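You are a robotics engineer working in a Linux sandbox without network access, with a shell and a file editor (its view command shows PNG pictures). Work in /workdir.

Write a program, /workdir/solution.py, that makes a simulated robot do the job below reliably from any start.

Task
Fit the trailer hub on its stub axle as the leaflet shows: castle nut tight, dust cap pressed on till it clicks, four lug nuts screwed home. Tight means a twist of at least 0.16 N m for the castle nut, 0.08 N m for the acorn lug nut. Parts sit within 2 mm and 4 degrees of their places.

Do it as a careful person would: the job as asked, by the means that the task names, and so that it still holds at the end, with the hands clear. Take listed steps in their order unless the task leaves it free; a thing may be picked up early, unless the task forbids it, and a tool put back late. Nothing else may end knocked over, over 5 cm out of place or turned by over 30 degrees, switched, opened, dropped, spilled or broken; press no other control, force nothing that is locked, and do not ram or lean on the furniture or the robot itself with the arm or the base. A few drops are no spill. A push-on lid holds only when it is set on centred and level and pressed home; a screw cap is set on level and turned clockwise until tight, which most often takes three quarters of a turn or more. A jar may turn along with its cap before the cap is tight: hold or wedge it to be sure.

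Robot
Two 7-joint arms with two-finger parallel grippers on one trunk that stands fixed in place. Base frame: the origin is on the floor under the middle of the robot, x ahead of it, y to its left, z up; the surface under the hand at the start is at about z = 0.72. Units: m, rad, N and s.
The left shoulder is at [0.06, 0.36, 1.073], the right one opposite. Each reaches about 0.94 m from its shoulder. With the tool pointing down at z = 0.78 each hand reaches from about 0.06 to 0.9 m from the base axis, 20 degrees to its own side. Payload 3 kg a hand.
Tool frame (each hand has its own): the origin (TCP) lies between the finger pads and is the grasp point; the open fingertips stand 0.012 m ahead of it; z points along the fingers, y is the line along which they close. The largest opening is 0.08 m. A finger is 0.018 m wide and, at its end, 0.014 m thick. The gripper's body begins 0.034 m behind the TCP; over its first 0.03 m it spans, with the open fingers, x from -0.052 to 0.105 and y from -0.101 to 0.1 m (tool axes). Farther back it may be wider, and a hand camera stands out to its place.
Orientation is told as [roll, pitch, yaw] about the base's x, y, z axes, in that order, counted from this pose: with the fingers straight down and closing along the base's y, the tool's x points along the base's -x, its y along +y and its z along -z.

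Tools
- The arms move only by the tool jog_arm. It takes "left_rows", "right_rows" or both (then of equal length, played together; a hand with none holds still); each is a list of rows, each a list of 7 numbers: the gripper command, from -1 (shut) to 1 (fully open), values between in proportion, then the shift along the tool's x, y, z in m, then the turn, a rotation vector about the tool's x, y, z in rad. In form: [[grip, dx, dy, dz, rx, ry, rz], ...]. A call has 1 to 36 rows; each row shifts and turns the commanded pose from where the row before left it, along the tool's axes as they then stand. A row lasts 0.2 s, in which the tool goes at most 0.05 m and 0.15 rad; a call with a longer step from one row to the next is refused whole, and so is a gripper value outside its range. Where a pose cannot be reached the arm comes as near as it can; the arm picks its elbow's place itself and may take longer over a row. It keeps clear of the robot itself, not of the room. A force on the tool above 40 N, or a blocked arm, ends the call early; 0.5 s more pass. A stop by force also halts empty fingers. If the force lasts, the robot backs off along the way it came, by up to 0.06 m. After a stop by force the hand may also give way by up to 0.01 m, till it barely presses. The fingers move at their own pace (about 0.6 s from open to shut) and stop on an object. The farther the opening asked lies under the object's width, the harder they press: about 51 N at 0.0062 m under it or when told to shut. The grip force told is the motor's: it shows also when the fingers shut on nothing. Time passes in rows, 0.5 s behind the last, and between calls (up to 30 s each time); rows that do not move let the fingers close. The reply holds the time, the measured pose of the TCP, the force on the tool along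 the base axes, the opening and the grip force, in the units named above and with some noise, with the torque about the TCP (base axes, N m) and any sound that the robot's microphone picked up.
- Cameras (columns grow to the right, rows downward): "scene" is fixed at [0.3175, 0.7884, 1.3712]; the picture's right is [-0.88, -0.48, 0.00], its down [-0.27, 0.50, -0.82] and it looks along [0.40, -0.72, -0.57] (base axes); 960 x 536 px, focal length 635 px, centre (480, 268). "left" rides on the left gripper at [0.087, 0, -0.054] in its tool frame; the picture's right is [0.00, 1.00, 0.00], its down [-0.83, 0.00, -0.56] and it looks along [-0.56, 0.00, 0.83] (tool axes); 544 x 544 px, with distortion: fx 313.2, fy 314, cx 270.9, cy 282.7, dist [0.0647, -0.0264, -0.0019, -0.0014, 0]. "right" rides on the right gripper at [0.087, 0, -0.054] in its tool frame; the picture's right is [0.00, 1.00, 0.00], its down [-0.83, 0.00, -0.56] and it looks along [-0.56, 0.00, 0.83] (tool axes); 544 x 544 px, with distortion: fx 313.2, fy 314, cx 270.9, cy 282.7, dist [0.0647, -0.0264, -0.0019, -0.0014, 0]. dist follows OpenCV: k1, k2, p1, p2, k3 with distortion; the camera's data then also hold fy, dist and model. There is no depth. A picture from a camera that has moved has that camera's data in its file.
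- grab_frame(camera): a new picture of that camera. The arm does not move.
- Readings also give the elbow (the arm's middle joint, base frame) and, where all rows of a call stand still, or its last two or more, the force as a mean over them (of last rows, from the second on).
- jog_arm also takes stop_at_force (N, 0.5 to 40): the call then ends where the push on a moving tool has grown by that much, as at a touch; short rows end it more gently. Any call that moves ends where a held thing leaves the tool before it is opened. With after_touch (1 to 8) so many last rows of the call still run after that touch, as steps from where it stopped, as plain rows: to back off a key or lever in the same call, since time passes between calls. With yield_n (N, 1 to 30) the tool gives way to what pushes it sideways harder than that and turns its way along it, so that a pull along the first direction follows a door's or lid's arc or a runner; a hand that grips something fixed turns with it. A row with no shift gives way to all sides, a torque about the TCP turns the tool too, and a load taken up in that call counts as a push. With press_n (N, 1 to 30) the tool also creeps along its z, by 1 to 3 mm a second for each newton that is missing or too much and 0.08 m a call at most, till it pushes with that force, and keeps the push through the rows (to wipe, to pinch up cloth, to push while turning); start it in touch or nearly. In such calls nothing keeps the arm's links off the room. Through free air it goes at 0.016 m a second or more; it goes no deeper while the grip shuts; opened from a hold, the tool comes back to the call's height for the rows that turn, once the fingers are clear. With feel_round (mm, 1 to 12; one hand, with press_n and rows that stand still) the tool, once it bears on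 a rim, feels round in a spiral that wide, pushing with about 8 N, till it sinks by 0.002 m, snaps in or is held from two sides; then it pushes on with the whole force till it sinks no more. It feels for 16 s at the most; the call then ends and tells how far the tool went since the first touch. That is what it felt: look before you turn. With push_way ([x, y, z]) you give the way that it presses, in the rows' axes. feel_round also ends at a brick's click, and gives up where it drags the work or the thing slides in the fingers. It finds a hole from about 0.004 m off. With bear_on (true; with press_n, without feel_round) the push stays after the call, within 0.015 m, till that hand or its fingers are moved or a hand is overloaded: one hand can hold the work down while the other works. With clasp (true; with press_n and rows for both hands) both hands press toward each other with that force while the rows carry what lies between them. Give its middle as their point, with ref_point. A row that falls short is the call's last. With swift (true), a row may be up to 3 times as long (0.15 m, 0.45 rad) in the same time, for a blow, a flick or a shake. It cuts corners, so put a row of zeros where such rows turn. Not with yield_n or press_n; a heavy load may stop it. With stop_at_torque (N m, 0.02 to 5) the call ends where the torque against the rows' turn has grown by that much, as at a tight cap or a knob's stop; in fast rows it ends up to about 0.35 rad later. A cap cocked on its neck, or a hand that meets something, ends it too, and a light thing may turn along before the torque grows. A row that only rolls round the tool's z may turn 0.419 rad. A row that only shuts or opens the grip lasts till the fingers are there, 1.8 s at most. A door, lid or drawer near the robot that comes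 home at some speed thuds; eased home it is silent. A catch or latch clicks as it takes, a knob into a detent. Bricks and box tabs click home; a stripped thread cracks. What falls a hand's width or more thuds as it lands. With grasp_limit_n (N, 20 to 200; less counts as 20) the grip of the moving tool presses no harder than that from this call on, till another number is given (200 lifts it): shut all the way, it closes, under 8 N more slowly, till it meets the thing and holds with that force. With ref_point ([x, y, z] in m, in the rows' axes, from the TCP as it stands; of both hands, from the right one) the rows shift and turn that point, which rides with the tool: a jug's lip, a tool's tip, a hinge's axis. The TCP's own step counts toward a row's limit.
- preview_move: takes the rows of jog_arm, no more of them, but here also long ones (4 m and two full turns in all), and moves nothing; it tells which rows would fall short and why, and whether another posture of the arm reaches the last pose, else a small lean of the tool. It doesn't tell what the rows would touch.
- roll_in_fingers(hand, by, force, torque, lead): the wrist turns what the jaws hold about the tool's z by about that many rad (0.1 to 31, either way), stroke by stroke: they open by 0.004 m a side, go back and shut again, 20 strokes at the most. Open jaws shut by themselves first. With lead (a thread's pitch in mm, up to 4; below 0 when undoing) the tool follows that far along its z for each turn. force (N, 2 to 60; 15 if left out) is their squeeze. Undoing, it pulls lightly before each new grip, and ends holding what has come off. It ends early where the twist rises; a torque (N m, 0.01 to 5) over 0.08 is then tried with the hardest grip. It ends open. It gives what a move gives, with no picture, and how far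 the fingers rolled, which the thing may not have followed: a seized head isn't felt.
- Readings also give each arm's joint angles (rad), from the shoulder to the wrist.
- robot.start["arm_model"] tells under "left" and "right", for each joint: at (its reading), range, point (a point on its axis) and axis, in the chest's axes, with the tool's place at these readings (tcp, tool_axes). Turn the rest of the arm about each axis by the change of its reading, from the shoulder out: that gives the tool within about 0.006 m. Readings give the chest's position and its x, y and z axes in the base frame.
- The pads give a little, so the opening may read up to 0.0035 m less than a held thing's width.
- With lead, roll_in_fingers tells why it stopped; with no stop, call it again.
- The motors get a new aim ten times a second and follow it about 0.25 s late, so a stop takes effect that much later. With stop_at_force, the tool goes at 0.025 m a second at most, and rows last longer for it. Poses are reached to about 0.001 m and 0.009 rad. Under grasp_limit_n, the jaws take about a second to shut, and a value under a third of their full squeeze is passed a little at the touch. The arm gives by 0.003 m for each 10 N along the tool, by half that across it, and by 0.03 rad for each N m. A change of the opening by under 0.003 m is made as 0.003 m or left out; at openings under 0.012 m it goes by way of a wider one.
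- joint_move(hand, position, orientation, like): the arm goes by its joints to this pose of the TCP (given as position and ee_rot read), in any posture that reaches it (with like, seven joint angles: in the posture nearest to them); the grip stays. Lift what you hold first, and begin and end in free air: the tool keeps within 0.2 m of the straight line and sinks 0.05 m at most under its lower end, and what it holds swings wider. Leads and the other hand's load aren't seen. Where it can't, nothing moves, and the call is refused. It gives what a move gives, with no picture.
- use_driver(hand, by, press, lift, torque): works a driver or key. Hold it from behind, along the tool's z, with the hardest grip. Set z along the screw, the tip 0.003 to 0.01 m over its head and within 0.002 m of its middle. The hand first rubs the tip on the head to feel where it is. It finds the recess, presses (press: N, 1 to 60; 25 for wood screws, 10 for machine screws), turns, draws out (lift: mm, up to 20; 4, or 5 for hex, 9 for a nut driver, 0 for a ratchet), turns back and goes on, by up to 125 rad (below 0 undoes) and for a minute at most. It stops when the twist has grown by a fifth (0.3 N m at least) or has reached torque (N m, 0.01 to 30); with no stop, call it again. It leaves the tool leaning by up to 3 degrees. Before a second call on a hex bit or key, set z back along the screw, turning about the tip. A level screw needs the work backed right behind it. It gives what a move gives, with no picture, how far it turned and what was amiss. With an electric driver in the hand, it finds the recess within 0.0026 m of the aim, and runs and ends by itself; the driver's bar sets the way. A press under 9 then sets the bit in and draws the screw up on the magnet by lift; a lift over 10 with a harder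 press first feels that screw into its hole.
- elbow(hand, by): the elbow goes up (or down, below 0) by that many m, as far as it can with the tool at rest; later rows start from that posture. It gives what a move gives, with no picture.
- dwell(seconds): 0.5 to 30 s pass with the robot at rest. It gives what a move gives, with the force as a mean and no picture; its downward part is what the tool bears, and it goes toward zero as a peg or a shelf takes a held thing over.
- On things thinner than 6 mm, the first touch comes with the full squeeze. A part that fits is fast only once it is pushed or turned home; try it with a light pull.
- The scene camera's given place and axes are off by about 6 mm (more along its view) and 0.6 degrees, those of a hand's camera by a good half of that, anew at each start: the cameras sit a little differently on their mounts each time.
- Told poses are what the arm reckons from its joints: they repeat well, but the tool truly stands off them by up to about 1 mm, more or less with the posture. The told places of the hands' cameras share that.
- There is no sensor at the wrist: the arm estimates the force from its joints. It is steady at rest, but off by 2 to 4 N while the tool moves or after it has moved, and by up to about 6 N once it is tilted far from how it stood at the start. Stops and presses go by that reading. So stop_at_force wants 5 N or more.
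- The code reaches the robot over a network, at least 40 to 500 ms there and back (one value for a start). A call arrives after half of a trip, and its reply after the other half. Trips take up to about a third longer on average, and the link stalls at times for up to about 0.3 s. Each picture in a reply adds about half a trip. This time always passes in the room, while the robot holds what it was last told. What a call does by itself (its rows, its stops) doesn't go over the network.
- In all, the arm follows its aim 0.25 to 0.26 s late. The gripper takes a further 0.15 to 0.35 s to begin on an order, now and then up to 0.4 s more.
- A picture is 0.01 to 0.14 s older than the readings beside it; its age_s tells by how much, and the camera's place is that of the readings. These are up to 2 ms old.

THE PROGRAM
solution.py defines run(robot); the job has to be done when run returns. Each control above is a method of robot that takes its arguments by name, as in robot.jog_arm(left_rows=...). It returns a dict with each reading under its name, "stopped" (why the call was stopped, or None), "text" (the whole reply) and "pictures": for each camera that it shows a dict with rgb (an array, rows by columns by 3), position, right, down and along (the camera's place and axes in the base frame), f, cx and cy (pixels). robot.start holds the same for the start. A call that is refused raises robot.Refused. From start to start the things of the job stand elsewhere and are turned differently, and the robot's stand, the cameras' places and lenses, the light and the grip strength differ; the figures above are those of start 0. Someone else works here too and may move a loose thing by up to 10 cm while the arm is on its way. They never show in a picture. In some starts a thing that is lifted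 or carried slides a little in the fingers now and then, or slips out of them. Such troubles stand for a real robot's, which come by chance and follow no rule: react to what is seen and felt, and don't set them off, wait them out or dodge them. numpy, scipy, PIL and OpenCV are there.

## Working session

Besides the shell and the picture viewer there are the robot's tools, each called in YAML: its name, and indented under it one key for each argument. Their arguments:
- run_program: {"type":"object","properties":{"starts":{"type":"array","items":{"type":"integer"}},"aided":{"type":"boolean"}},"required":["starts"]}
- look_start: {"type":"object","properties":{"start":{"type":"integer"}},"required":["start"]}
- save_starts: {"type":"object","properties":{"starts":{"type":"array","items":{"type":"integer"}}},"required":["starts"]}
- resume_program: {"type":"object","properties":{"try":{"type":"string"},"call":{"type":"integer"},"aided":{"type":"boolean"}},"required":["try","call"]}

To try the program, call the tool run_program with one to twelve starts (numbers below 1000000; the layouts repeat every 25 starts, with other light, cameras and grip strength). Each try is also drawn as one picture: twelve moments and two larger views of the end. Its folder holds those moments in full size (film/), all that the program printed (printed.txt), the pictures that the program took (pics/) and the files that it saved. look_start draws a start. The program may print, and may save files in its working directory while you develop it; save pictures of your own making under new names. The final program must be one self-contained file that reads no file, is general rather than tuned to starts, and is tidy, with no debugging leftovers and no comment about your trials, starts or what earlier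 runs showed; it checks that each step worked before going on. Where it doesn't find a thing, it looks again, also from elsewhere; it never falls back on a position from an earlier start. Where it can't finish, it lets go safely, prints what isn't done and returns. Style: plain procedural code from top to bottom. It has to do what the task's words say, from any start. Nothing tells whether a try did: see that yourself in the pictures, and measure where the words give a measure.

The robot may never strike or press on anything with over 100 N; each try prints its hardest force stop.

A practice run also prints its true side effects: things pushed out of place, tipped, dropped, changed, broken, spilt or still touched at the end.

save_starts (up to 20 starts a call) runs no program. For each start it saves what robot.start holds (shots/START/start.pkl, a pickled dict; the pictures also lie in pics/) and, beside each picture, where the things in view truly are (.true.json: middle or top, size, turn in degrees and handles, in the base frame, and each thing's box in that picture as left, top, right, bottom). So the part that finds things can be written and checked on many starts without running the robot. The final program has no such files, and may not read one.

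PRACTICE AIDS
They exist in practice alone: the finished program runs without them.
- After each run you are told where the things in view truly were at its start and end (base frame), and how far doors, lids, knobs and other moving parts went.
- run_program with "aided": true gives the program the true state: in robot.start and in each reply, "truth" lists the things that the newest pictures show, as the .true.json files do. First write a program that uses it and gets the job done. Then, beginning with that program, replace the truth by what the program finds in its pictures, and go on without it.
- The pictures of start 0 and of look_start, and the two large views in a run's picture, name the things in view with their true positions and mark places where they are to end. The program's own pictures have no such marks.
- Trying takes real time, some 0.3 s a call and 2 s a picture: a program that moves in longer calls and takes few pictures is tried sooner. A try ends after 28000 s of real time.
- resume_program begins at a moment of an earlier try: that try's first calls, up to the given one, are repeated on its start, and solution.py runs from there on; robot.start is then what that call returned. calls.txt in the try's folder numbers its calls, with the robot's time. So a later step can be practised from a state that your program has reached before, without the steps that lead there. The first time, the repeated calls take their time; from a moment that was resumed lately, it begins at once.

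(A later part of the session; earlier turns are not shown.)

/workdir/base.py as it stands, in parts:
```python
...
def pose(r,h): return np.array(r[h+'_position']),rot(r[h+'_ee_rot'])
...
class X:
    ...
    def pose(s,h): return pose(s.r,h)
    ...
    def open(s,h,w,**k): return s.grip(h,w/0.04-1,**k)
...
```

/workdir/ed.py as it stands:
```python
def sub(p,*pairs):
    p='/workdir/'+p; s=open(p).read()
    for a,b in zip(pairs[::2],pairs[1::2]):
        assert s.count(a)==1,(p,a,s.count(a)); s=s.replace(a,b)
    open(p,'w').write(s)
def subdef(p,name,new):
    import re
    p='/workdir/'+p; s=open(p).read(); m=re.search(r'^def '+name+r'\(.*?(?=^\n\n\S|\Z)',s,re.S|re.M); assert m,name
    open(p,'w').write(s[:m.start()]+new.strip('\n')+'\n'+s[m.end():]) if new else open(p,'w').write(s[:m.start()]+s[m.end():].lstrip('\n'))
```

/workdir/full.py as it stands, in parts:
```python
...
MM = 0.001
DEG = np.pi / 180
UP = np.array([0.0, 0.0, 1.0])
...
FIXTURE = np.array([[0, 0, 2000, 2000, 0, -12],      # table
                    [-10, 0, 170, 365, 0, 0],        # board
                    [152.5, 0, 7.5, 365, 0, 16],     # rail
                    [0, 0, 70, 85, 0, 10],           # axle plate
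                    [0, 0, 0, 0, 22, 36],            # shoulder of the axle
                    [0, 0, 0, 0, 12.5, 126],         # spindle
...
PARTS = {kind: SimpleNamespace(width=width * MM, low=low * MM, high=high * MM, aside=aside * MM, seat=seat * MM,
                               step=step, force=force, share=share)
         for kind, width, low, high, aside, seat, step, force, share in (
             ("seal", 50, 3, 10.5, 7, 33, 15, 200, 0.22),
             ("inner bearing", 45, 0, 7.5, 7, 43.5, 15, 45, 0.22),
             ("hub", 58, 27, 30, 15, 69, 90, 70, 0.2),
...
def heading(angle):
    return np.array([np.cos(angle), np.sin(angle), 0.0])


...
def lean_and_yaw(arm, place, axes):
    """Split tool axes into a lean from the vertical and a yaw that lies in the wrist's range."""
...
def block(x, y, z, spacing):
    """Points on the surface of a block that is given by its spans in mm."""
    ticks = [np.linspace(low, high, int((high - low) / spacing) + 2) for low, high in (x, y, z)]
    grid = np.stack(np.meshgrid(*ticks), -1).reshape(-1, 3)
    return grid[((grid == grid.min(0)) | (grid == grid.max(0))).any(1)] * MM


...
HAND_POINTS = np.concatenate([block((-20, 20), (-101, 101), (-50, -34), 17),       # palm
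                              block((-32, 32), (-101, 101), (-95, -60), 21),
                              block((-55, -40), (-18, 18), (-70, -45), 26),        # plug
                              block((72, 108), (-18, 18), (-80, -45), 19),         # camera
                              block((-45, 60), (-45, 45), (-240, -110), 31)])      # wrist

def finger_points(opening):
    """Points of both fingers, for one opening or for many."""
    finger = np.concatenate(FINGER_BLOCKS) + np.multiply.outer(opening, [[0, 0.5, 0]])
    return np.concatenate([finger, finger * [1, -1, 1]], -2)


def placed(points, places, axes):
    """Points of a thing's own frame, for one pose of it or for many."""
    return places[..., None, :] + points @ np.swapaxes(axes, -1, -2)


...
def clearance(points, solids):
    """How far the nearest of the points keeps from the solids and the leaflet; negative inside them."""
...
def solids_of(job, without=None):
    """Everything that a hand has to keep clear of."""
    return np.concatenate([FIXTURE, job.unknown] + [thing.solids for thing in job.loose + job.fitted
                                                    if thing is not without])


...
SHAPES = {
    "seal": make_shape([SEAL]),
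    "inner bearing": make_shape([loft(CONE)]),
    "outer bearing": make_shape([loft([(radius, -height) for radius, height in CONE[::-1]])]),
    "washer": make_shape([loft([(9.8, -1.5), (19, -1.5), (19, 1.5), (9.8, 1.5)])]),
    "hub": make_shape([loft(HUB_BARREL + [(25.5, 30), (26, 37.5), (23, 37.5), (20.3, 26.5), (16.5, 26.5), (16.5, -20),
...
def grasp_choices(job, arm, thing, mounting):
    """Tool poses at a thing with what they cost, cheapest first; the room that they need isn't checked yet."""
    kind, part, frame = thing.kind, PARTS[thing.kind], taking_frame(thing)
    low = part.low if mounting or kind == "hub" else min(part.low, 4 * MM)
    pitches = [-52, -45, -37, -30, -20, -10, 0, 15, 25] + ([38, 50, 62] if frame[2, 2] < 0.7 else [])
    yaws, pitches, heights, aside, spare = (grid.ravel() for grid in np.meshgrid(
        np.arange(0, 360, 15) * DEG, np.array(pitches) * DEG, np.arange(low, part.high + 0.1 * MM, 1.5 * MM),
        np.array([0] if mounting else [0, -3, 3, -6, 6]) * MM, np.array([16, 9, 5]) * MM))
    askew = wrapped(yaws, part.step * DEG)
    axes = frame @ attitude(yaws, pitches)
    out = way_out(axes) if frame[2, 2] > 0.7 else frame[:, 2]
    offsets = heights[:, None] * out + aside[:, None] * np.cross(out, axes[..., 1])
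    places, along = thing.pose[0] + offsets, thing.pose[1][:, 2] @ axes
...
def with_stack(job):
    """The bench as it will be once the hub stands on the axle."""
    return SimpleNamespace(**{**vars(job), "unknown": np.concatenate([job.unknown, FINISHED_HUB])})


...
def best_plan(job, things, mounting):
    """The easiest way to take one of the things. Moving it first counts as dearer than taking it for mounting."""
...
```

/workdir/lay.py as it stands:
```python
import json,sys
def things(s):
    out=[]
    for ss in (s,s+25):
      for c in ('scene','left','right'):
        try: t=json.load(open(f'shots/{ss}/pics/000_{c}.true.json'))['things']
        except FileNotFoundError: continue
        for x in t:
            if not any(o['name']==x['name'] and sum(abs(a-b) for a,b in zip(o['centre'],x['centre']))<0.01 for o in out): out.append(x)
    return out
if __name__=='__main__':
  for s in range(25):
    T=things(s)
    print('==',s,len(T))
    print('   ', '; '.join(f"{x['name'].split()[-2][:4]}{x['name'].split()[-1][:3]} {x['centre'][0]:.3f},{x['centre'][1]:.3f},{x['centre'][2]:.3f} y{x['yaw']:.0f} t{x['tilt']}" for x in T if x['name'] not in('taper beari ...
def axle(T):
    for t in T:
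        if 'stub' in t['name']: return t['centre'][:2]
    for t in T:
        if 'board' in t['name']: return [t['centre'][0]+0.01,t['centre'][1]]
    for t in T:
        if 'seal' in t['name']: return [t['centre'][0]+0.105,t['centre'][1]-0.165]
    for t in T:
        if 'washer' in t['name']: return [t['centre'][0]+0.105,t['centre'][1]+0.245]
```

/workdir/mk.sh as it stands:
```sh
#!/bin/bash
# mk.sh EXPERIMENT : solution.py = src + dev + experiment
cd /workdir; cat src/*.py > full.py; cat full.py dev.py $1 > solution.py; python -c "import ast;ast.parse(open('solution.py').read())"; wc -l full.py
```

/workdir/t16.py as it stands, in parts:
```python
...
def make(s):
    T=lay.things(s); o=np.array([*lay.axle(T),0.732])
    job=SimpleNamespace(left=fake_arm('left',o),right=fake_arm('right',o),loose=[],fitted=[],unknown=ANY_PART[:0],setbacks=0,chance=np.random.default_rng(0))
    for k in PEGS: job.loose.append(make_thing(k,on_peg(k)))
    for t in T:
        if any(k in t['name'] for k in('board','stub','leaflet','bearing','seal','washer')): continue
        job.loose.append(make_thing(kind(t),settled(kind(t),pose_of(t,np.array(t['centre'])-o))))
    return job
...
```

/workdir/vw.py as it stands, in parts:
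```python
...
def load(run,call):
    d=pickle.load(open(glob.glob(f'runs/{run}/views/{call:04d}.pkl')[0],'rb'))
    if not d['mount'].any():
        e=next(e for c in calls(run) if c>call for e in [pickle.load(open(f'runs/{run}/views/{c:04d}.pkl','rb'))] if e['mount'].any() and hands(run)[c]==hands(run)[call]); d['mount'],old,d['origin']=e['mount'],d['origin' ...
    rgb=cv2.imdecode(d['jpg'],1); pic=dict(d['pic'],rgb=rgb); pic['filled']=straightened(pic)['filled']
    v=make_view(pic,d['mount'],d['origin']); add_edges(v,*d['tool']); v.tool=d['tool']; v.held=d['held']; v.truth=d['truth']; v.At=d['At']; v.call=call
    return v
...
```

```bash
cd /workdir && cat t16.py && export OMP_NUM_THREADS=1 OPENBLAS_NUM_THREADS=1 && cat > t27.py <<'E'
from t16 import *
import full
job=make(int(sys.argv[1])); job.todo=list(PARTS)+['lug nut']*3; job.empty=[]
for t in job.loose:
    print(t.kind,np.round(t.pose[0]*1000),np.round(t.pose[1][:,2],2))
for t in job.loose:
    if t.kind in('lug nut','castle nut','dust cap'):
        a=best_plan(job,[t],False); b=best_plan(with_stack(job),[t],True)
        print(t.kind,np.round(t.pose[0]*1000),'now',a.arm.name,round(a.cost,2),'late',b.arm.name,round(b.cost,2))
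E
python t27.py 13
```

```text
from ds import *
import lay,time,sys
def fake_arm(name,o):
    a=SimpleNamespace(name=name,shoulder=SHOULDER[name]-o,origin=o,held=None,opening=0.08,width=0.08); a.place=PARKING[name]-o; a.axes=attitude(0.); a.aim=(a.place,a.axes); return a
def pose_of(t,c):
    k=kind(t); y=t['yaw']*DEG; R=turn([0,0,y]); sh=SHAPES[k]
    if k=='lug nut': R=R@ON_ITS_SIDE; tilt=abs(t['tilt']-90)
    else: tilt=t['tilt'] if t['tilt']<90 else 0
    if tilt>3:
        opts=[turn(np.cross(UP,heading(a*DEG))*tilt*DEG)@R for a in range(0,360,45)]
        R=min(opts,key=lambda R:resting(sh.shell,c,R)[2])
    return c,R
def make(s):
    T=lay.things(s); o=np.array([*lay.axle(T),0.732])
    job=SimpleNamespace(left=fake_arm('left',o),right=fake_arm('right',o),loose=[],fitted=[],unknown=ANY_PART[:0],setbacks=0,chance=np.random.default_rng(0))
    for k in PEGS: job.loose.append(make_thing(k,on_peg(k)))
    for t in T:
        if any(k in t['name'] for k in('board','stub','leaflet','bearing','seal','washer')): continue
        job.loose.append(make_thing(kind(t),settled(kind(t),pose_of(t,np.array(t['centre'])-o))))
    return job
if __name__=='__main__':
  for s in range(25)[int(sys.argv[1])::2]:
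    job=make(s); out=[]; t0=time.time(); early={id(th):min([g.cost for a in (job.left,job.right) for g in grasps(job,a,th,False,1)]+[99]) for th in job.loose}; keep=list(job.loose)
    for k in PARTS:
        for th in [t for t in job.loose if t.kind==k]:
            G=[grasps(job,a,th,m) for a,m in((job.left,True),(job.left,False),(job.right,False))]
            C=[g[0].cost+p if g else 99 for g,p in zip(G,(0,1.2,1.2))]; i=np.argmin(C)
            out.append(k[:1]+':'+('MLR'[i]+'%.1f'%(C[i]-1.2*(i>0)) if C[i]<99 else 'NONE')+('(%.0f,%.0f,%.0f|%.1f)'%(*th.pose[0][:2]*1000,np.degrees(np.arctan2(*th.pose[1][1::-1,2])),early[id(th)]) if C[i]>2.7 else ''))
            job.loose=[t for t in job.loose if t is not th]
        if k!='lug nut': job.fitted.append(make_thing(k,(PARTS[k].seat*UP,UPRIGHT)))
    print(s,*out,'%.0fs'%(time.time()-t0),flush=True)
seal [-105.  165.   11.] [0. 0. 1.]
inner bearing [-105.  245.   15.] [0. 0. 1.]
outer bearing [-105. -165.   15.] [0. 0. 1.]
washer [-105. -245.   10.] [0. 0. 1.]
hub [ 11. 259.  38.] [0. 0. 1.]
castle nut [ -70. -377.    2.] [-0.31 -0.31  0.9 ]
dust cap [  21. -254.   17.] [0. 0. 1.]
lug nut [106. -49.  11.] [0.96 0.29 0.  ]
lug nut [-152.   17.   11.] [-0.24  0.97  0.  ]
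lug nut [  34. -379.   -1.] [-0.89 -0.44  0.09]
lug nut [-197. -371.   -1.] [ 0.42 -0.91 -0.  ]
castle nut [ -70. -377.    2.] now right 1.65 late right 1.64
dust cap [  21. -254.   17.] now right 1.21 late right 1.21
lug nut [106. -49.  11.] now left inf late left inf
lug nut [-152.   17.   11.] now left 1.26 late left 1.33
lug nut [  34. -379.   -1.] now right 2.26 late right 2.25
lug nut [-197. -371.   -1.] now right 1.34 late right 1.35
```

```bash
cd /workdir && export OMP_NUM_THREADS=1 OPENBLAS_NUM_THREADS=1 && cat > t28.py <<'E'
from t16 import *
import full
job=make(int(sys.argv[1])); job.todo=list(PARTS)+['lug nut']*3; job.empty=[]
print(job.left.origin)
thing=[t for t in job.loose if t.kind=='lug nut'][int(sys.argv[2])]
for arm in (job.left,job.right):
    cost, places, axes, spare, gripped = grasp_choices(job, arm, thing, False)
    print(arm.name,len(cost))
    if not len(cost): continue
    solids = solids_of(job, thing)
    hull=placed(SHAPES[thing.kind].hull, *thing.pose)
    local = (hull - places[:, None]) @ axes
    opening = np.minimum(2 * np.abs(local[..., 1]).max(1) + spare, 76 * MM)
    fingers = placed(finger_points(opening), places, axes)
    shut = clearance(placed(finger_points(PARTS[thing.kind].width), places, axes), FIXTURE[:4])
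    f=clearance(fingers,solids); hand=clearance(placed(HAND_POINTS,places,axes),solids)
    ok=(np.minimum(shut,f)>0.3*MM)
    print('fingers ok',ok.sum(),'hand ok',(hand>3*MM).sum())
    for i in np.argsort(-np.where(ok,hand,-1))[:8]:
        P=placed(HAND_POINTS,places[i],axes[i]); c=clearance(P[:,None],solids); j=c.argmin()
        l,y=lean_and_yaw(arm,places[i],axes[i])
        print('cost %.2f'%cost[i],np.round(places[i]*1000,1),'z',np.round(axes[i][:,2],2),'yaw %.0f'%np.degrees(y),'hand %.1f'%(hand[i]*1000),'at',np.round(P[j]*1000),'tool',np.round(HAND_POINTS[j]*1000))
E
python t28.py 13 0
```

```text
[0.77 0.12 0.73]
left 810
fingers ok 492 hand ok 6
cost 3.14 [108.9 -49.7  19. ] z [ 0.49 -0.11 -0.87] yaw -193 hand 1.1 at [  8. -11. 114.] tool [ -45.  -15. -136.]
cost 3.07 [108.9 -49.7  17.5] z [ 0.49 -0.11 -0.87] yaw -193 hand 1.1 at [  8. -11. 113.] tool [ -45.  -15. -136.]
cost 2.69 [108.9 -49.7  17.5] z [ 0.49 -0.11 -0.87] yaw -193 hand 1.1 at [  8. -11. 113.] tool [ -45.  -15. -136.]
cost 2.87 [108.9 -49.7  16. ] z [ 0.49 -0.11 -0.87] yaw -193 hand 1.1 at [  8. -11. 111.] tool [ -45.  -15. -136.]
cost 2.63 [108.9 -49.7  16. ] z [ 0.49 -0.11 -0.87] yaw -193 hand 1.1 at [  8. -11. 111.] tool [ -45.  -15. -136.]
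cost 2.99 [108.9 -49.7  19. ] z [ 0.49 -0.11 -0.87] yaw -193 hand 1.1 at [  8. -11. 114.] tool [ -45.  -15. -136.]
cost 3.01 [108.9 -49.7  16. ] z [ 0.49 -0.11 -0.87] yaw -193 hand 1.1 at [  8. -11. 111.] tool [ -45.  -15. -136.]
cost 2.76 [108.9 -49.7  19. ] z [ 0.49 -0.11 -0.87] yaw -193 hand 1.1 at [  8. -11. 114.] tool [ -45.  -15. -136.]
right 0
```

```bash
cd /workdir && export OMP_NUM_THREADS=1 OPENBLAS_NUM_THREADS=1 && python - <<'E'
from ed import *
sub('src/c_plan.py','''                              block((-45, 60), (-45, 45), (-240, -110), 31)])      # wrist''',
'''                              [(45 * heading(angle * DEG) - back * UP) * MM                    # wrist
                               for angle in range(0, 360, 30) for back in range(110, 250, 26)]])''')
sub('src/i_grasp.py','pitches = [-52, -45, -37, -30, -20, -10, 0, 15, 25]','pitches = [-52, -45, -37, -30, -24, -18, -10, 0, 12, 19, 25]')
E
cat src/*.py > full.py; python t27.py 13 | tail -6; python t28.py 13 0 | head -6; python t26.py 0 13
```

```text
castle nut [ -70. -377.    2.] now right 1.65 late right 1.65
dust cap [  21. -254.   17.] now right 1.2 late right 1.21
lug nut [106. -49.  11.] now left 2.6 late left inf
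lug nut [-152.   17.   11.] now left 1.26 late right 1.32
lug nut [  34. -379.   -1.] now right 2.18 late right 2.19
lug nut [-197. -371.   -1.] now right 1.34 late right 1.34
[0.77 0.12 0.73]
left 837
fingers ok 513 hand ok 135
cost 2.13 [109.  -48.9  19. ] z [ 0.5   0.02 -0.87] yaw -178 hand 11.5 at [ 20. -13. 126.] tool [ -23.  -39. -136.]
cost 2.07 [109.  -48.9  17.5] z [ 0.5   0.02 -0.87] yaw -178 hand 11.5 at [ 20. -13. 124.] tool [ -23.  -39. -136.]
cost 2.00 [109.  -48.9  19. ] z [ 0.5   0.02 -0.87] yaw -178 hand 11.5 at [ 20. -13. 126.] tool [ -23.  -39. -136.]
[ 62  75  88  88  99  99  99 112 125 142 159 159 159 160]
[ 56  56  56  59  64  68  71  72  72  72  72  72  72  72  72  72  72  94 115 120 122 122 122 105]
[ 56  56  56  58  63  67  69  70  70  70  70  70  70  70  70  70  89 108 120 122 122 122 105]
[ 56  56  56  56  58  61  62  62  62  62  62  62  62  62  70  70  86 102 112 121 122 122 105]
[ 56  56  56  58  63  67  69  70  70  70  70  70  70  70  75  82  82 102 121 140 143 143 143 124 105]
13 lL>-135,-50 | s:6/12^146 i:7/14^146 h:12/12^203 o:7/15^155 w:7/13^146 cR>-155,-290 c:7/21^153 dR>-35,-150 d:10/14^161 l:6/24^123 lR>-155,-10 l:6/23^123 lR>-155,-310 l:6/23^123 lR>-95,-310 l:8/25^143 25s
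```

```bash
cd /workdir && cp exp/main.py exp/cur.py; echo "MAX_SEARCHES=7; LIMIT=7000" >> exp/cur.py; ./mk.sh exp/cur.py; free -m
```

```text
1687 full.py
               total        used        free      shared  buff/cache   available
Mem:            3984         373        3529          13         312        3611
Swap:              0           0           0
```

run_program:
  starts: [127,130,131,133,137,138,141,143]
  aided: true

```text
start 127: the program ran to its end; ended at 2010 s after 1062 calls; force stops 0; side effects: none; picture: runs/025_start127/film.png
truly, at the start (base frame, m): grease seal middle [0.66, 0.235, 0.743], turned -90.0 degrees; taper bearing middle [0.66, 0.315, 0.747], turned -90.0 degrees; taper bearing middle [0.66, -0.095, 0.747], turned -90.0 degrees; alloy trailer hub middle [0.853, 0.265, 0.77], turned -12.0 degrees; spindle washer middle [0.66, -0.175, 0.741], turned -90.0 degrees; castle nut middle [0.579, -0.071, 0.737], turned -167.0 degrees; dust cap middle [0.738, -0.241, 0.75], turned 178.0 degrees; acorn lug nut middle [0.574, 0.174, 0.733], turned -130.0 degrees; acorn lug nut middle [0.655, 0.106, 0.742], turned -85.0 degrees; acorn lug nut middle [0.615, -0.229, 0.742], turned -71.0 degrees; acorn lug nut middle [0.758, -0.31, 0.731], turned -116.0 degrees; stub axle middle [0.765, 0.07, 0.795], turned -90.0 degrees; trailer hub board middle [0.755, 0.07, 0.734], turned -90.0 degrees
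truly, at the end (base frame, m): alloy trailer hub middle [0.764, 0.069, 0.801], turned 88.0 degrees; dust cap middle [0.764, 0.069, 0.85], turned -53.0 degrees; acorn lug nut middle [0.73, 0.106, 0.81], turned -23.0 degrees; acorn lug nut middle [0.727, 0.034, 0.81], turned 133.0 degrees; acorn lug nut middle [0.799, 0.031, 0.81], turned -139.0 degrees; acorn lug nut middle [0.801, 0.103, 0.81], turned -50.0 degrees
seal 271 ok; inner 315 ok; hub 364 ok; outer 407 ok; washer 453 ok; castle 604 ok; dust 750 ok; The hub is fitted.
calls 1062 clock 2010.3 real 3381

start 130: the program ran to its end; ended at 1853 s after 990 calls; force stops 0; side effects: none; picture: runs/025_start130/film.png
truly, at the start (base frame, m): grease seal middle [0.66, 0.335, 0.743], turned -90.0 degrees; taper bearing middle [0.66, 0.415, 0.747], turned -90.0 degrees; taper bearing middle [0.66, 0.005, 0.747], turned -90.0 degrees; alloy trailer hub middle [0.787, 0.359, 0.77], turned -48.0 degrees; spindle washer middle [0.66, -0.075, 0.741], turned -90.0 degrees; castle nut middle [0.895, -0.093, 0.739], turned 89.0 degrees; dust cap middle [0.601, 0.107, 0.75], turned 30.0 degrees; acorn lug nut middle [0.715, -0.116, 0.742], turned 1.0 degrees; acorn lug nut middle [0.685, -0.171, 0.742], turned 146.0 degrees; acorn lug nut middle [0.87, 0.014, 0.742], turned -131.0 degrees; acorn lug nut middle [0.604, -0.12, 0.742], turned -161.0 degrees; stub axle middle [0.765, 0.17, 0.795], turned -90.0 degrees; trailer hub board middle [0.755, 0.17, 0.734], turned -90.0 degrees
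truly, at the end (base frame, m): alloy trailer hub middle [0.765, 0.168, 0.801], turned 88.0 degrees; dust cap middle [0.765, 0.168, 0.85], turned 176.0 degrees; acorn lug nut middle [0.73, 0.205, 0.81], turned 42.0 degrees; acorn lug nut middle [0.728, 0.133, 0.81], turned 139.0 degrees; acorn lug nut middle [0.802, 0.203, 0.81], turned -46.0 degrees
seal 305 ok; inner 348 ok; hub 392 ok; outer 435 ok; washer 475 ok; castle 686 ok; dust 739 ok; The hub is fitted.
calls 990 clock 1852.6 real 3049

start 131: the program ran to its end; ended at 2255 s after 1181 calls; force stops 0; side effects: none; picture: runs/025_start131/film.png
truly, at the start (base frame, m): grease seal middle [0.66, 0.335, 0.743], turned -90.0 degrees; taper bearing middle [0.66, 0.415, 0.747], turned -90.0 degrees; taper bearing middle [0.66, 0.005, 0.747], turned -90.0 degrees; alloy trailer hub middle [0.783, 0.426, 0.77], turned 167.0 degrees; spindle washer middle [0.66, -0.075, 0.741], turned -90.0 degrees; castle nut middle [0.863, -0.154, 0.739], turned -21.0 degrees; dust cap middle [0.727, -0.087, 0.75], turned 10.0 degrees; acorn lug nut middle [0.897, 0.197, 0.742], turned 124.0 degrees; acorn lug nut middle [0.648, 0.142, 0.742], turned 87.0 degrees; acorn lug nut middle [0.569, 0.006, 0.73], turned -126.0 degrees; acorn lug nut middle [0.787, -0.186, 0.742], turned 144.0 degrees; stub axle middle [0.765, 0.17, 0.795], turned -90.0 degrees; trailer hub board middle [0.755, 0.17, 0.734], turned -90.0 degrees
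truly, at the end (base frame, m): alloy trailer hub middle [0.764, 0.169, 0.801], turned -94.0 degrees; dust cap middle [0.764, 0.169, 0.85], turned 140.0 degrees; acorn lug nut middle [0.726, 0.135, 0.81], turned 117.0 degrees; acorn lug nut middle [0.802, 0.202, 0.81], turned -48.0 degrees; acorn lug nut middle [0.73, 0.207, 0.81], turned -36.0 degrees; acorn lug nut middle [0.798, 0.131, 0.81], turned -153.0 degrees
seal 399 ok; inner 441 ok; hub 490 ok; outer 534 ok; washer 577 ok; castle 770 ok; dust 826 ok; The hub is fitted.
calls 1181 clock 2255.1 real 3759

start 133: the program ran to its end; ended at 1965 s after 1132 calls; force stops 0; side effects: none; picture: runs/025_start133/film.png
truly, at the start (base frame, m): grease seal middle [0.66, 0.335, 0.743], turned -90.0 degrees; taper bearing middle [0.66, 0.415, 0.747], turned -90.0 degrees; taper bearing middle [0.66, 0.005, 0.747], turned -90.0 degrees; alloy trailer hub middle [0.787, 0.446, 0.77], turned 103.0 degrees; spindle washer middle [0.66, -0.075, 0.741], turned -90.0 degrees; castle nut middle [0.895, -0.11, 0.739], turned -85.0 degrees; dust cap middle [0.622, 0.142, 0.75], turned -8.0 degrees; acorn lug nut middle [0.69, -0.212, 0.73], turned -129.0 degrees; acorn lug nut middle [0.845, -0.223, 0.73], turned -74.0 degrees; acorn lug nut middle [0.611, -0.046, 0.742], turned -136.0 degrees; acorn lug nut middle [0.871, 0.281, 0.742], turned 151.0 degrees
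truly, at the end (base frame, m): alloy trailer hub middle [0.765, 0.168, 0.801], turned 178.0 degrees; dust cap middle [0.765, 0.168, 0.85], turned 109.0 degrees; acorn lug nut middle [0.73, 0.205, 0.81], turned 42.0 degrees; acorn lug nut middle [0.802, 0.202, 0.81], turned 82.0 degrees; acorn lug nut middle [0.8, 0.131, 0.81], turned -137.0 degrees; acorn lug nut middle [0.728, 0.133, 0.81], turned 133.0 degrees
seal 462 ok; inner 503 ok; hub 547 ok; outer 588 ok; washer 629 ok; castle 766 ok; dust 817 ok; The hub is fitted.
calls 1132 clock 1964.9 real 3146

start 137: the program ran to its end; ended at 2043 s after 1049 calls; force stops 0; side effects: none; picture: runs/025_start137/film.png
truly, at the start (base frame, m): grease seal middle [0.66, 0.285, 0.743], turned -90.0 degrees; taper bearing middle [0.66, 0.365, 0.747], turned -90.0 degrees; taper bearing middle [0.66, -0.045, 0.747], turned -90.0 degrees; alloy trailer hub middle [0.752, 0.419, 0.77], turned 91.0 degrees; spindle washer middle [0.66, -0.125, 0.741], turned -90.0 degrees; castle nut middle [0.79, -0.052, 0.739], turned -21.0 degrees; dust cap middle [0.603, -0.239, 0.747], turned 106.0 degrees; acorn lug nut middle [0.675, 0.006, 0.742], turned 167.0 degrees; acorn lug nut middle [0.723, -0.064, 0.742], turned -178.0 degrees; acorn lug nut middle [0.603, 0.059, 0.742], turned 125.0 degrees; acorn lug nut middle [0.778, -0.288, 0.731], turned 78.0 degrees; stub axle middle [0.765, 0.12, 0.795], turned -90.0 degrees; trailer hub board middle [0.755, 0.12, 0.734], turned -90.0 degrees
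truly, at the end (base frame, m): alloy trailer hub middle [0.765, 0.117, 0.801], turned 179.0 degrees; dust cap middle [0.765, 0.117, 0.85], turned -28.0 degrees; acorn lug nut middle [0.728, 0.082, 0.81], turned 134.0 degrees; acorn lug nut middle [0.802, 0.152, 0.81], turned -48.0 degrees; acorn lug nut middle [0.73, 0.154, 0.81], turned 43.0 degrees; acorn lug nut middle [0.8, 0.081, 0.81], turned 43.0 degrees
seal 200 ok; inner 244 ok; hub 296 ok; outer 364 ok; washer 429 ok; castle 637 ok; dust 740 ok; The hub is fitted.
calls 1049 clock 2042.7 real 3434

start 138: the program ran to its end; ended at 1907 s after 1020 calls; force stops 0; side effects: none; picture: runs/025_start138/film.png
truly, at the start (base frame, m): grease seal middle [0.66, 0.285, 0.743], turned -90.0 degrees; taper bearing middle [0.66, 0.365, 0.747], turned -90.0 degrees; taper bearing middle [0.66, -0.045, 0.747], turned -90.0 degrees; alloy trailer hub middle [0.776, 0.379, 0.77], turned 113.0 degrees; spindle washer middle [0.66, -0.125, 0.741], turned -90.0 degrees; castle nut middle [0.695, -0.257, 0.734], turned -30.0 degrees; dust cap middle [0.786, -0.134, 0.75], turned -73.0 degrees; acorn lug nut middle [0.871, 0.071, 0.742], turned 107.0 degrees; acorn lug nut middle [0.613, 0.137, 0.742], turned -166.0 degrees; acorn lug nut middle [0.799, -0.259, 0.731], turned -64.0 degrees; acorn lug nut middle [0.568, -0.251, 0.73], turned 25.0 degrees
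truly, at the end (base frame, m): alloy trailer hub middle [0.765, 0.118, 0.801], turned -92.0 degrees; dust cap middle [0.765, 0.118, 0.85], turned -29.0 degrees; acorn lug nut middle [0.727, 0.084, 0.81], turned 132.0 degrees; acorn lug nut middle [0.799, 0.081, 0.81], turned -138.0 degrees; acorn lug nut middle [0.73, 0.156, 0.81], turned -17.0 degrees; acorn lug nut middle [0.802, 0.153, 0.81], turned 12.0 degrees
seal 231 ok; inner 270 ok; hub 318 ok; outer 361 ok; washer 405 ok; castle 625 ok; dust 722 ok; The hub is fitted.
calls 1020 clock 1906.8 real 3240

start 141: the program ran to its end; ended at 2232 s after 939 calls; force stops 0; side effects: none; picture: runs/025_start141/film.png
truly, at the start (base frame, m): grease seal middle [0.66, 0.285, 0.743], turned -90.0 degrees; taper bearing middle [0.66, 0.365, 0.747], turned -90.0 degrees; taper bearing middle [0.66, -0.045, 0.747], turned -90.0 degrees; alloy trailer hub middle [0.786, 0.431, 0.77], turned 62.0 degrees; spindle washer middle [0.66, -0.125, 0.741], turned -90.0 degrees; castle nut middle [0.837, -0.197, 0.739], turned 51.0 degrees; dust cap middle [0.589, -0.058, 0.75], turned -102.0 degrees; acorn lug nut middle [0.63, 0.157, 0.742], turned 49.0 degrees; acorn lug nut middle [0.627, 0.01, 0.742], turned 28.0 degrees; acorn lug nut middle [0.896, 0.252, 0.742], turned -50.0 degrees; acorn lug nut middle [0.766, 0.004, 0.742], turned -87.0 degrees; stub axle middle [0.765, 0.12, 0.795], turned -90.0 degrees; trailer hub board middle [0.755, 0.12, 0.734], turned -90.0 degrees
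truly, at the end (base frame, m): alloy trailer hub middle [0.764, 0.119, 0.801], turned 178.0 degrees; dust cap middle [0.764, 0.119, 0.85], turned 90.0 degrees; acorn lug nut middle [0.799, 0.081, 0.81], turned -138.0 degrees; acorn lug nut middle [0.802, 0.153, 0.81], turned -49.0 degrees; acorn lug nut middle [0.727, 0.084, 0.81], turned 132.0 degrees; acorn lug nut middle [0.73, 0.156, 0.81], turned 42.0 degrees
seal 307 ok; inner 365 ok; hub 427 ok; outer 484 ok; washer 545 ok; castle 765 ok; dust 840 ok; The hub is fitted.
calls 939 clock 2231.5 real 3533

start 143: the program ran to its end; ended at 2028 s after 917 calls; force stops 0; side effects: none; picture: runs/025_start143/film.png
truly, at the start (base frame, m): grease seal middle [0.66, 0.185, 0.743], turned -90.0 degrees; taper bearing middle [0.66, 0.265, 0.747], turned -90.0 degrees; taper bearing middle [0.66, -0.145, 0.747], turned -90.0 degrees; alloy trailer hub middle [0.786, 0.266, 0.77], turned 14.0 degrees; spindle washer middle [0.66, -0.225, 0.741], turned -90.0 degrees; castle nut middle [0.723, -0.326, 0.739], turned -135.0 degrees; dust cap middle [0.577, -0.201, 0.748], turned -12.0 degrees; acorn lug nut middle [0.897, -0.157, 0.742], turned 60.0 degrees; acorn lug nut middle [0.627, 0.063, 0.742], turned 41.0 degrees; acorn lug nut middle [0.874, -0.089, 0.742], turned -132.0 degrees; acorn lug nut middle [0.595, -0.008, 0.742], turned -175.0 degrees; stub axle middle [0.765, 0.02, 0.795], turned -90.0 degrees; trailer hub board middle [0.755, 0.02, 0.734], turned -90.0 degrees
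truly, at the end (base frame, m): alloy trailer hub middle [0.764, 0.019, 0.801], turned 179.0 degrees; dust cap middle [0.764, 0.019, 0.85], turned 71.0 degrees; acorn lug nut middle [0.727, -0.016, 0.81], turned 134.0 degrees; acorn lug nut middle [0.729, 0.056, 0.81], turned 41.0 degrees; acorn lug nut middle [0.799, -0.018, 0.81], turned -137.0 degrees; acorn lug nut middle [0.801, 0.054, 0.81], turned -61.0 degrees
seal 335 ok; inner 389 ok; hub 443 ok; outer 491 ok; washer 598 ok; castle 802 ok; dust 868 ok; The hub is fitted.
calls 917 clock 2027.9 real 3252
```

```bash
cd /workdir && ls runs/025_start137 && cat > t29.py <<'E'
import pickle,glob,sys
for run in sys.argv[1:]:
    print(run); last={}
    for f in sorted(glob.glob(f'runs/{run}/views/*.pkl')):
        d=pickle.load(open(f,'rb')); out=[]
        for t in d['truth']:
            for k in ('stub','board','alloy','dust','leaflet'):
                if k in t['name']:
                    v=(tuple(t['centre']),round(t['tilt']),t['yaw'] if k in('stub','board') else '')
                    if last.get(k)!=v and (k not in('alloy','dust') or v[0][2]>0.79): out.append(f'{k}{v}')
                    last[k]=v
        if out: print(d['call'],*out)
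E
python t29.py 025_start137 025_start130
```

```text
calls.txt
ck_129.pkl
ck_162.pkl
ck_195.pkl
ck_244.pkl
ck_295.pkl
ck_400.pkl
ck_463.pkl
ck_93.pkl
ev.txt
film
film.png
log.txt
pics
printed.txt
solution.py
views
025_start137
5 stub((0.765, 0.12, 0.795), 0, -90.0) board((0.755, 0.12, 0.734), 0, -90.0) leaflet((1.06, 0.202, 0.853), 0, '')
180 alloy((0.765, 0.119, 0.907), 0, '')
191 alloy((0.765, 0.119, 0.801), 0, '')
396 stub((0.765, 0.119, 0.795), 0, -90.0)
442 dust((0.764, 0.119, 0.887), 0, '')
459 alloy((0.766, 0.119, 0.801), 0, '') dust((0.766, 0.119, 0.85), 0, '')
526 alloy((0.765, 0.119, 0.801), 0, '') dust((0.765, 0.119, 0.85), 0, '')
596 alloy((0.765, 0.118, 0.801), 0, '') dust((0.765, 0.118, 0.85), 0, '')
613 alloy((0.766, 0.119, 0.801), 0, '') dust((0.766, 0.12, 0.85), 0, '') stub((0.766, 0.119, 0.795), 0, -90.0)
742 alloy((0.765, 0.118, 0.801), 0, '') dust((0.765, 0.118, 0.85), 0, '') board((0.755, 0.119, 0.734), 0, -90.0)
759 alloy((0.766, 0.119, 0.801), 1, '') dust((0.767, 0.119, 0.85), 1, '') board((0.755, 0.12, 0.734), 0, -90.0)
824 alloy((0.766, 0.119, 0.801), 0, '') dust((0.766, 0.119, 0.85), 0, '')
882 alloy((0.765, 0.118, 0.801), 0, '') dust((0.765, 0.118, 0.85), 0, '') stub((0.766, 0.118, 0.795), 0, -90.0) board((0.755, 0.119, 0.734), 0, -90.0)
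899 alloy((0.766, 0.119, 0.801), 0, '') dust((0.766, 0.119, 0.85), 0, '')
955 dust((0.765, 0.119, 0.85), 0, '')
1024 alloy((0.765, 0.118, 0.801), 0, '') dust((0.765, 0.117, 0.85), 0, '')
1041 alloy((0.765, 0.117, 0.801), 0, '')
025_start130
5 stub((0.765, 0.17, 0.795), 0, -90.0) board((0.755, 0.17, 0.734), 0, -90.0) leaflet((1.08, 0.144, 0.853), 0, '')
250 alloy((0.765, 0.17, 0.907), 0, '')
261 alloy((0.765, 0.17, 0.801), 0, '')
458 dust((0.764, 0.17, 0.888), 0, '')
475 dust((0.765, 0.17, 0.85), 0, '')
537 dust((0.765, 0.171, 0.85), 0, '')
576 alloy((0.764, 0.17, 0.801), 0, '') dust((0.764, 0.169, 0.85), 0, '')
593 alloy((0.766, 0.17, 0.801), 1, '') dust((0.766, 0.171, 0.85), 1, '')
673 alloy((0.765, 0.17, 0.801), 0, '') dust((0.765, 0.17, 0.85), 0, '')
724 alloy((0.765, 0.169, 0.801), 0, '') dust((0.765, 0.169, 0.85), 0, '')
741 alloy((0.766, 0.17, 0.801), 0, '') dust((0.766, 0.17, 0.85), 0, '')
789 alloy((0.765, 0.17, 0.801), 1, '') dust((0.765, 0.169, 0.85), 1, '')
836 alloy((0.765, 0.169, 0.801), 0, '') dust((0.765, 0.169, 0.85), 0, '') stub((0.765, 0.169, 0.795), 0, -90.0)
853 alloy((0.766, 0.17, 0.801), 0, '') dust((0.766, 0.17, 0.85), 0, '')
918 alloy((0.765, 0.17, 0.801), 0, '') dust((0.765, 0.17, 0.85), 0, '')
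965 alloy((0.765, 0.169, 0.801), 0, '') dust((0.765, 0.169, 0.85), 0, '')
982 alloy((0.765, 0.168, 0.801), 0, '') dust((0.765, 0.168, 0.85), 0, '')
```

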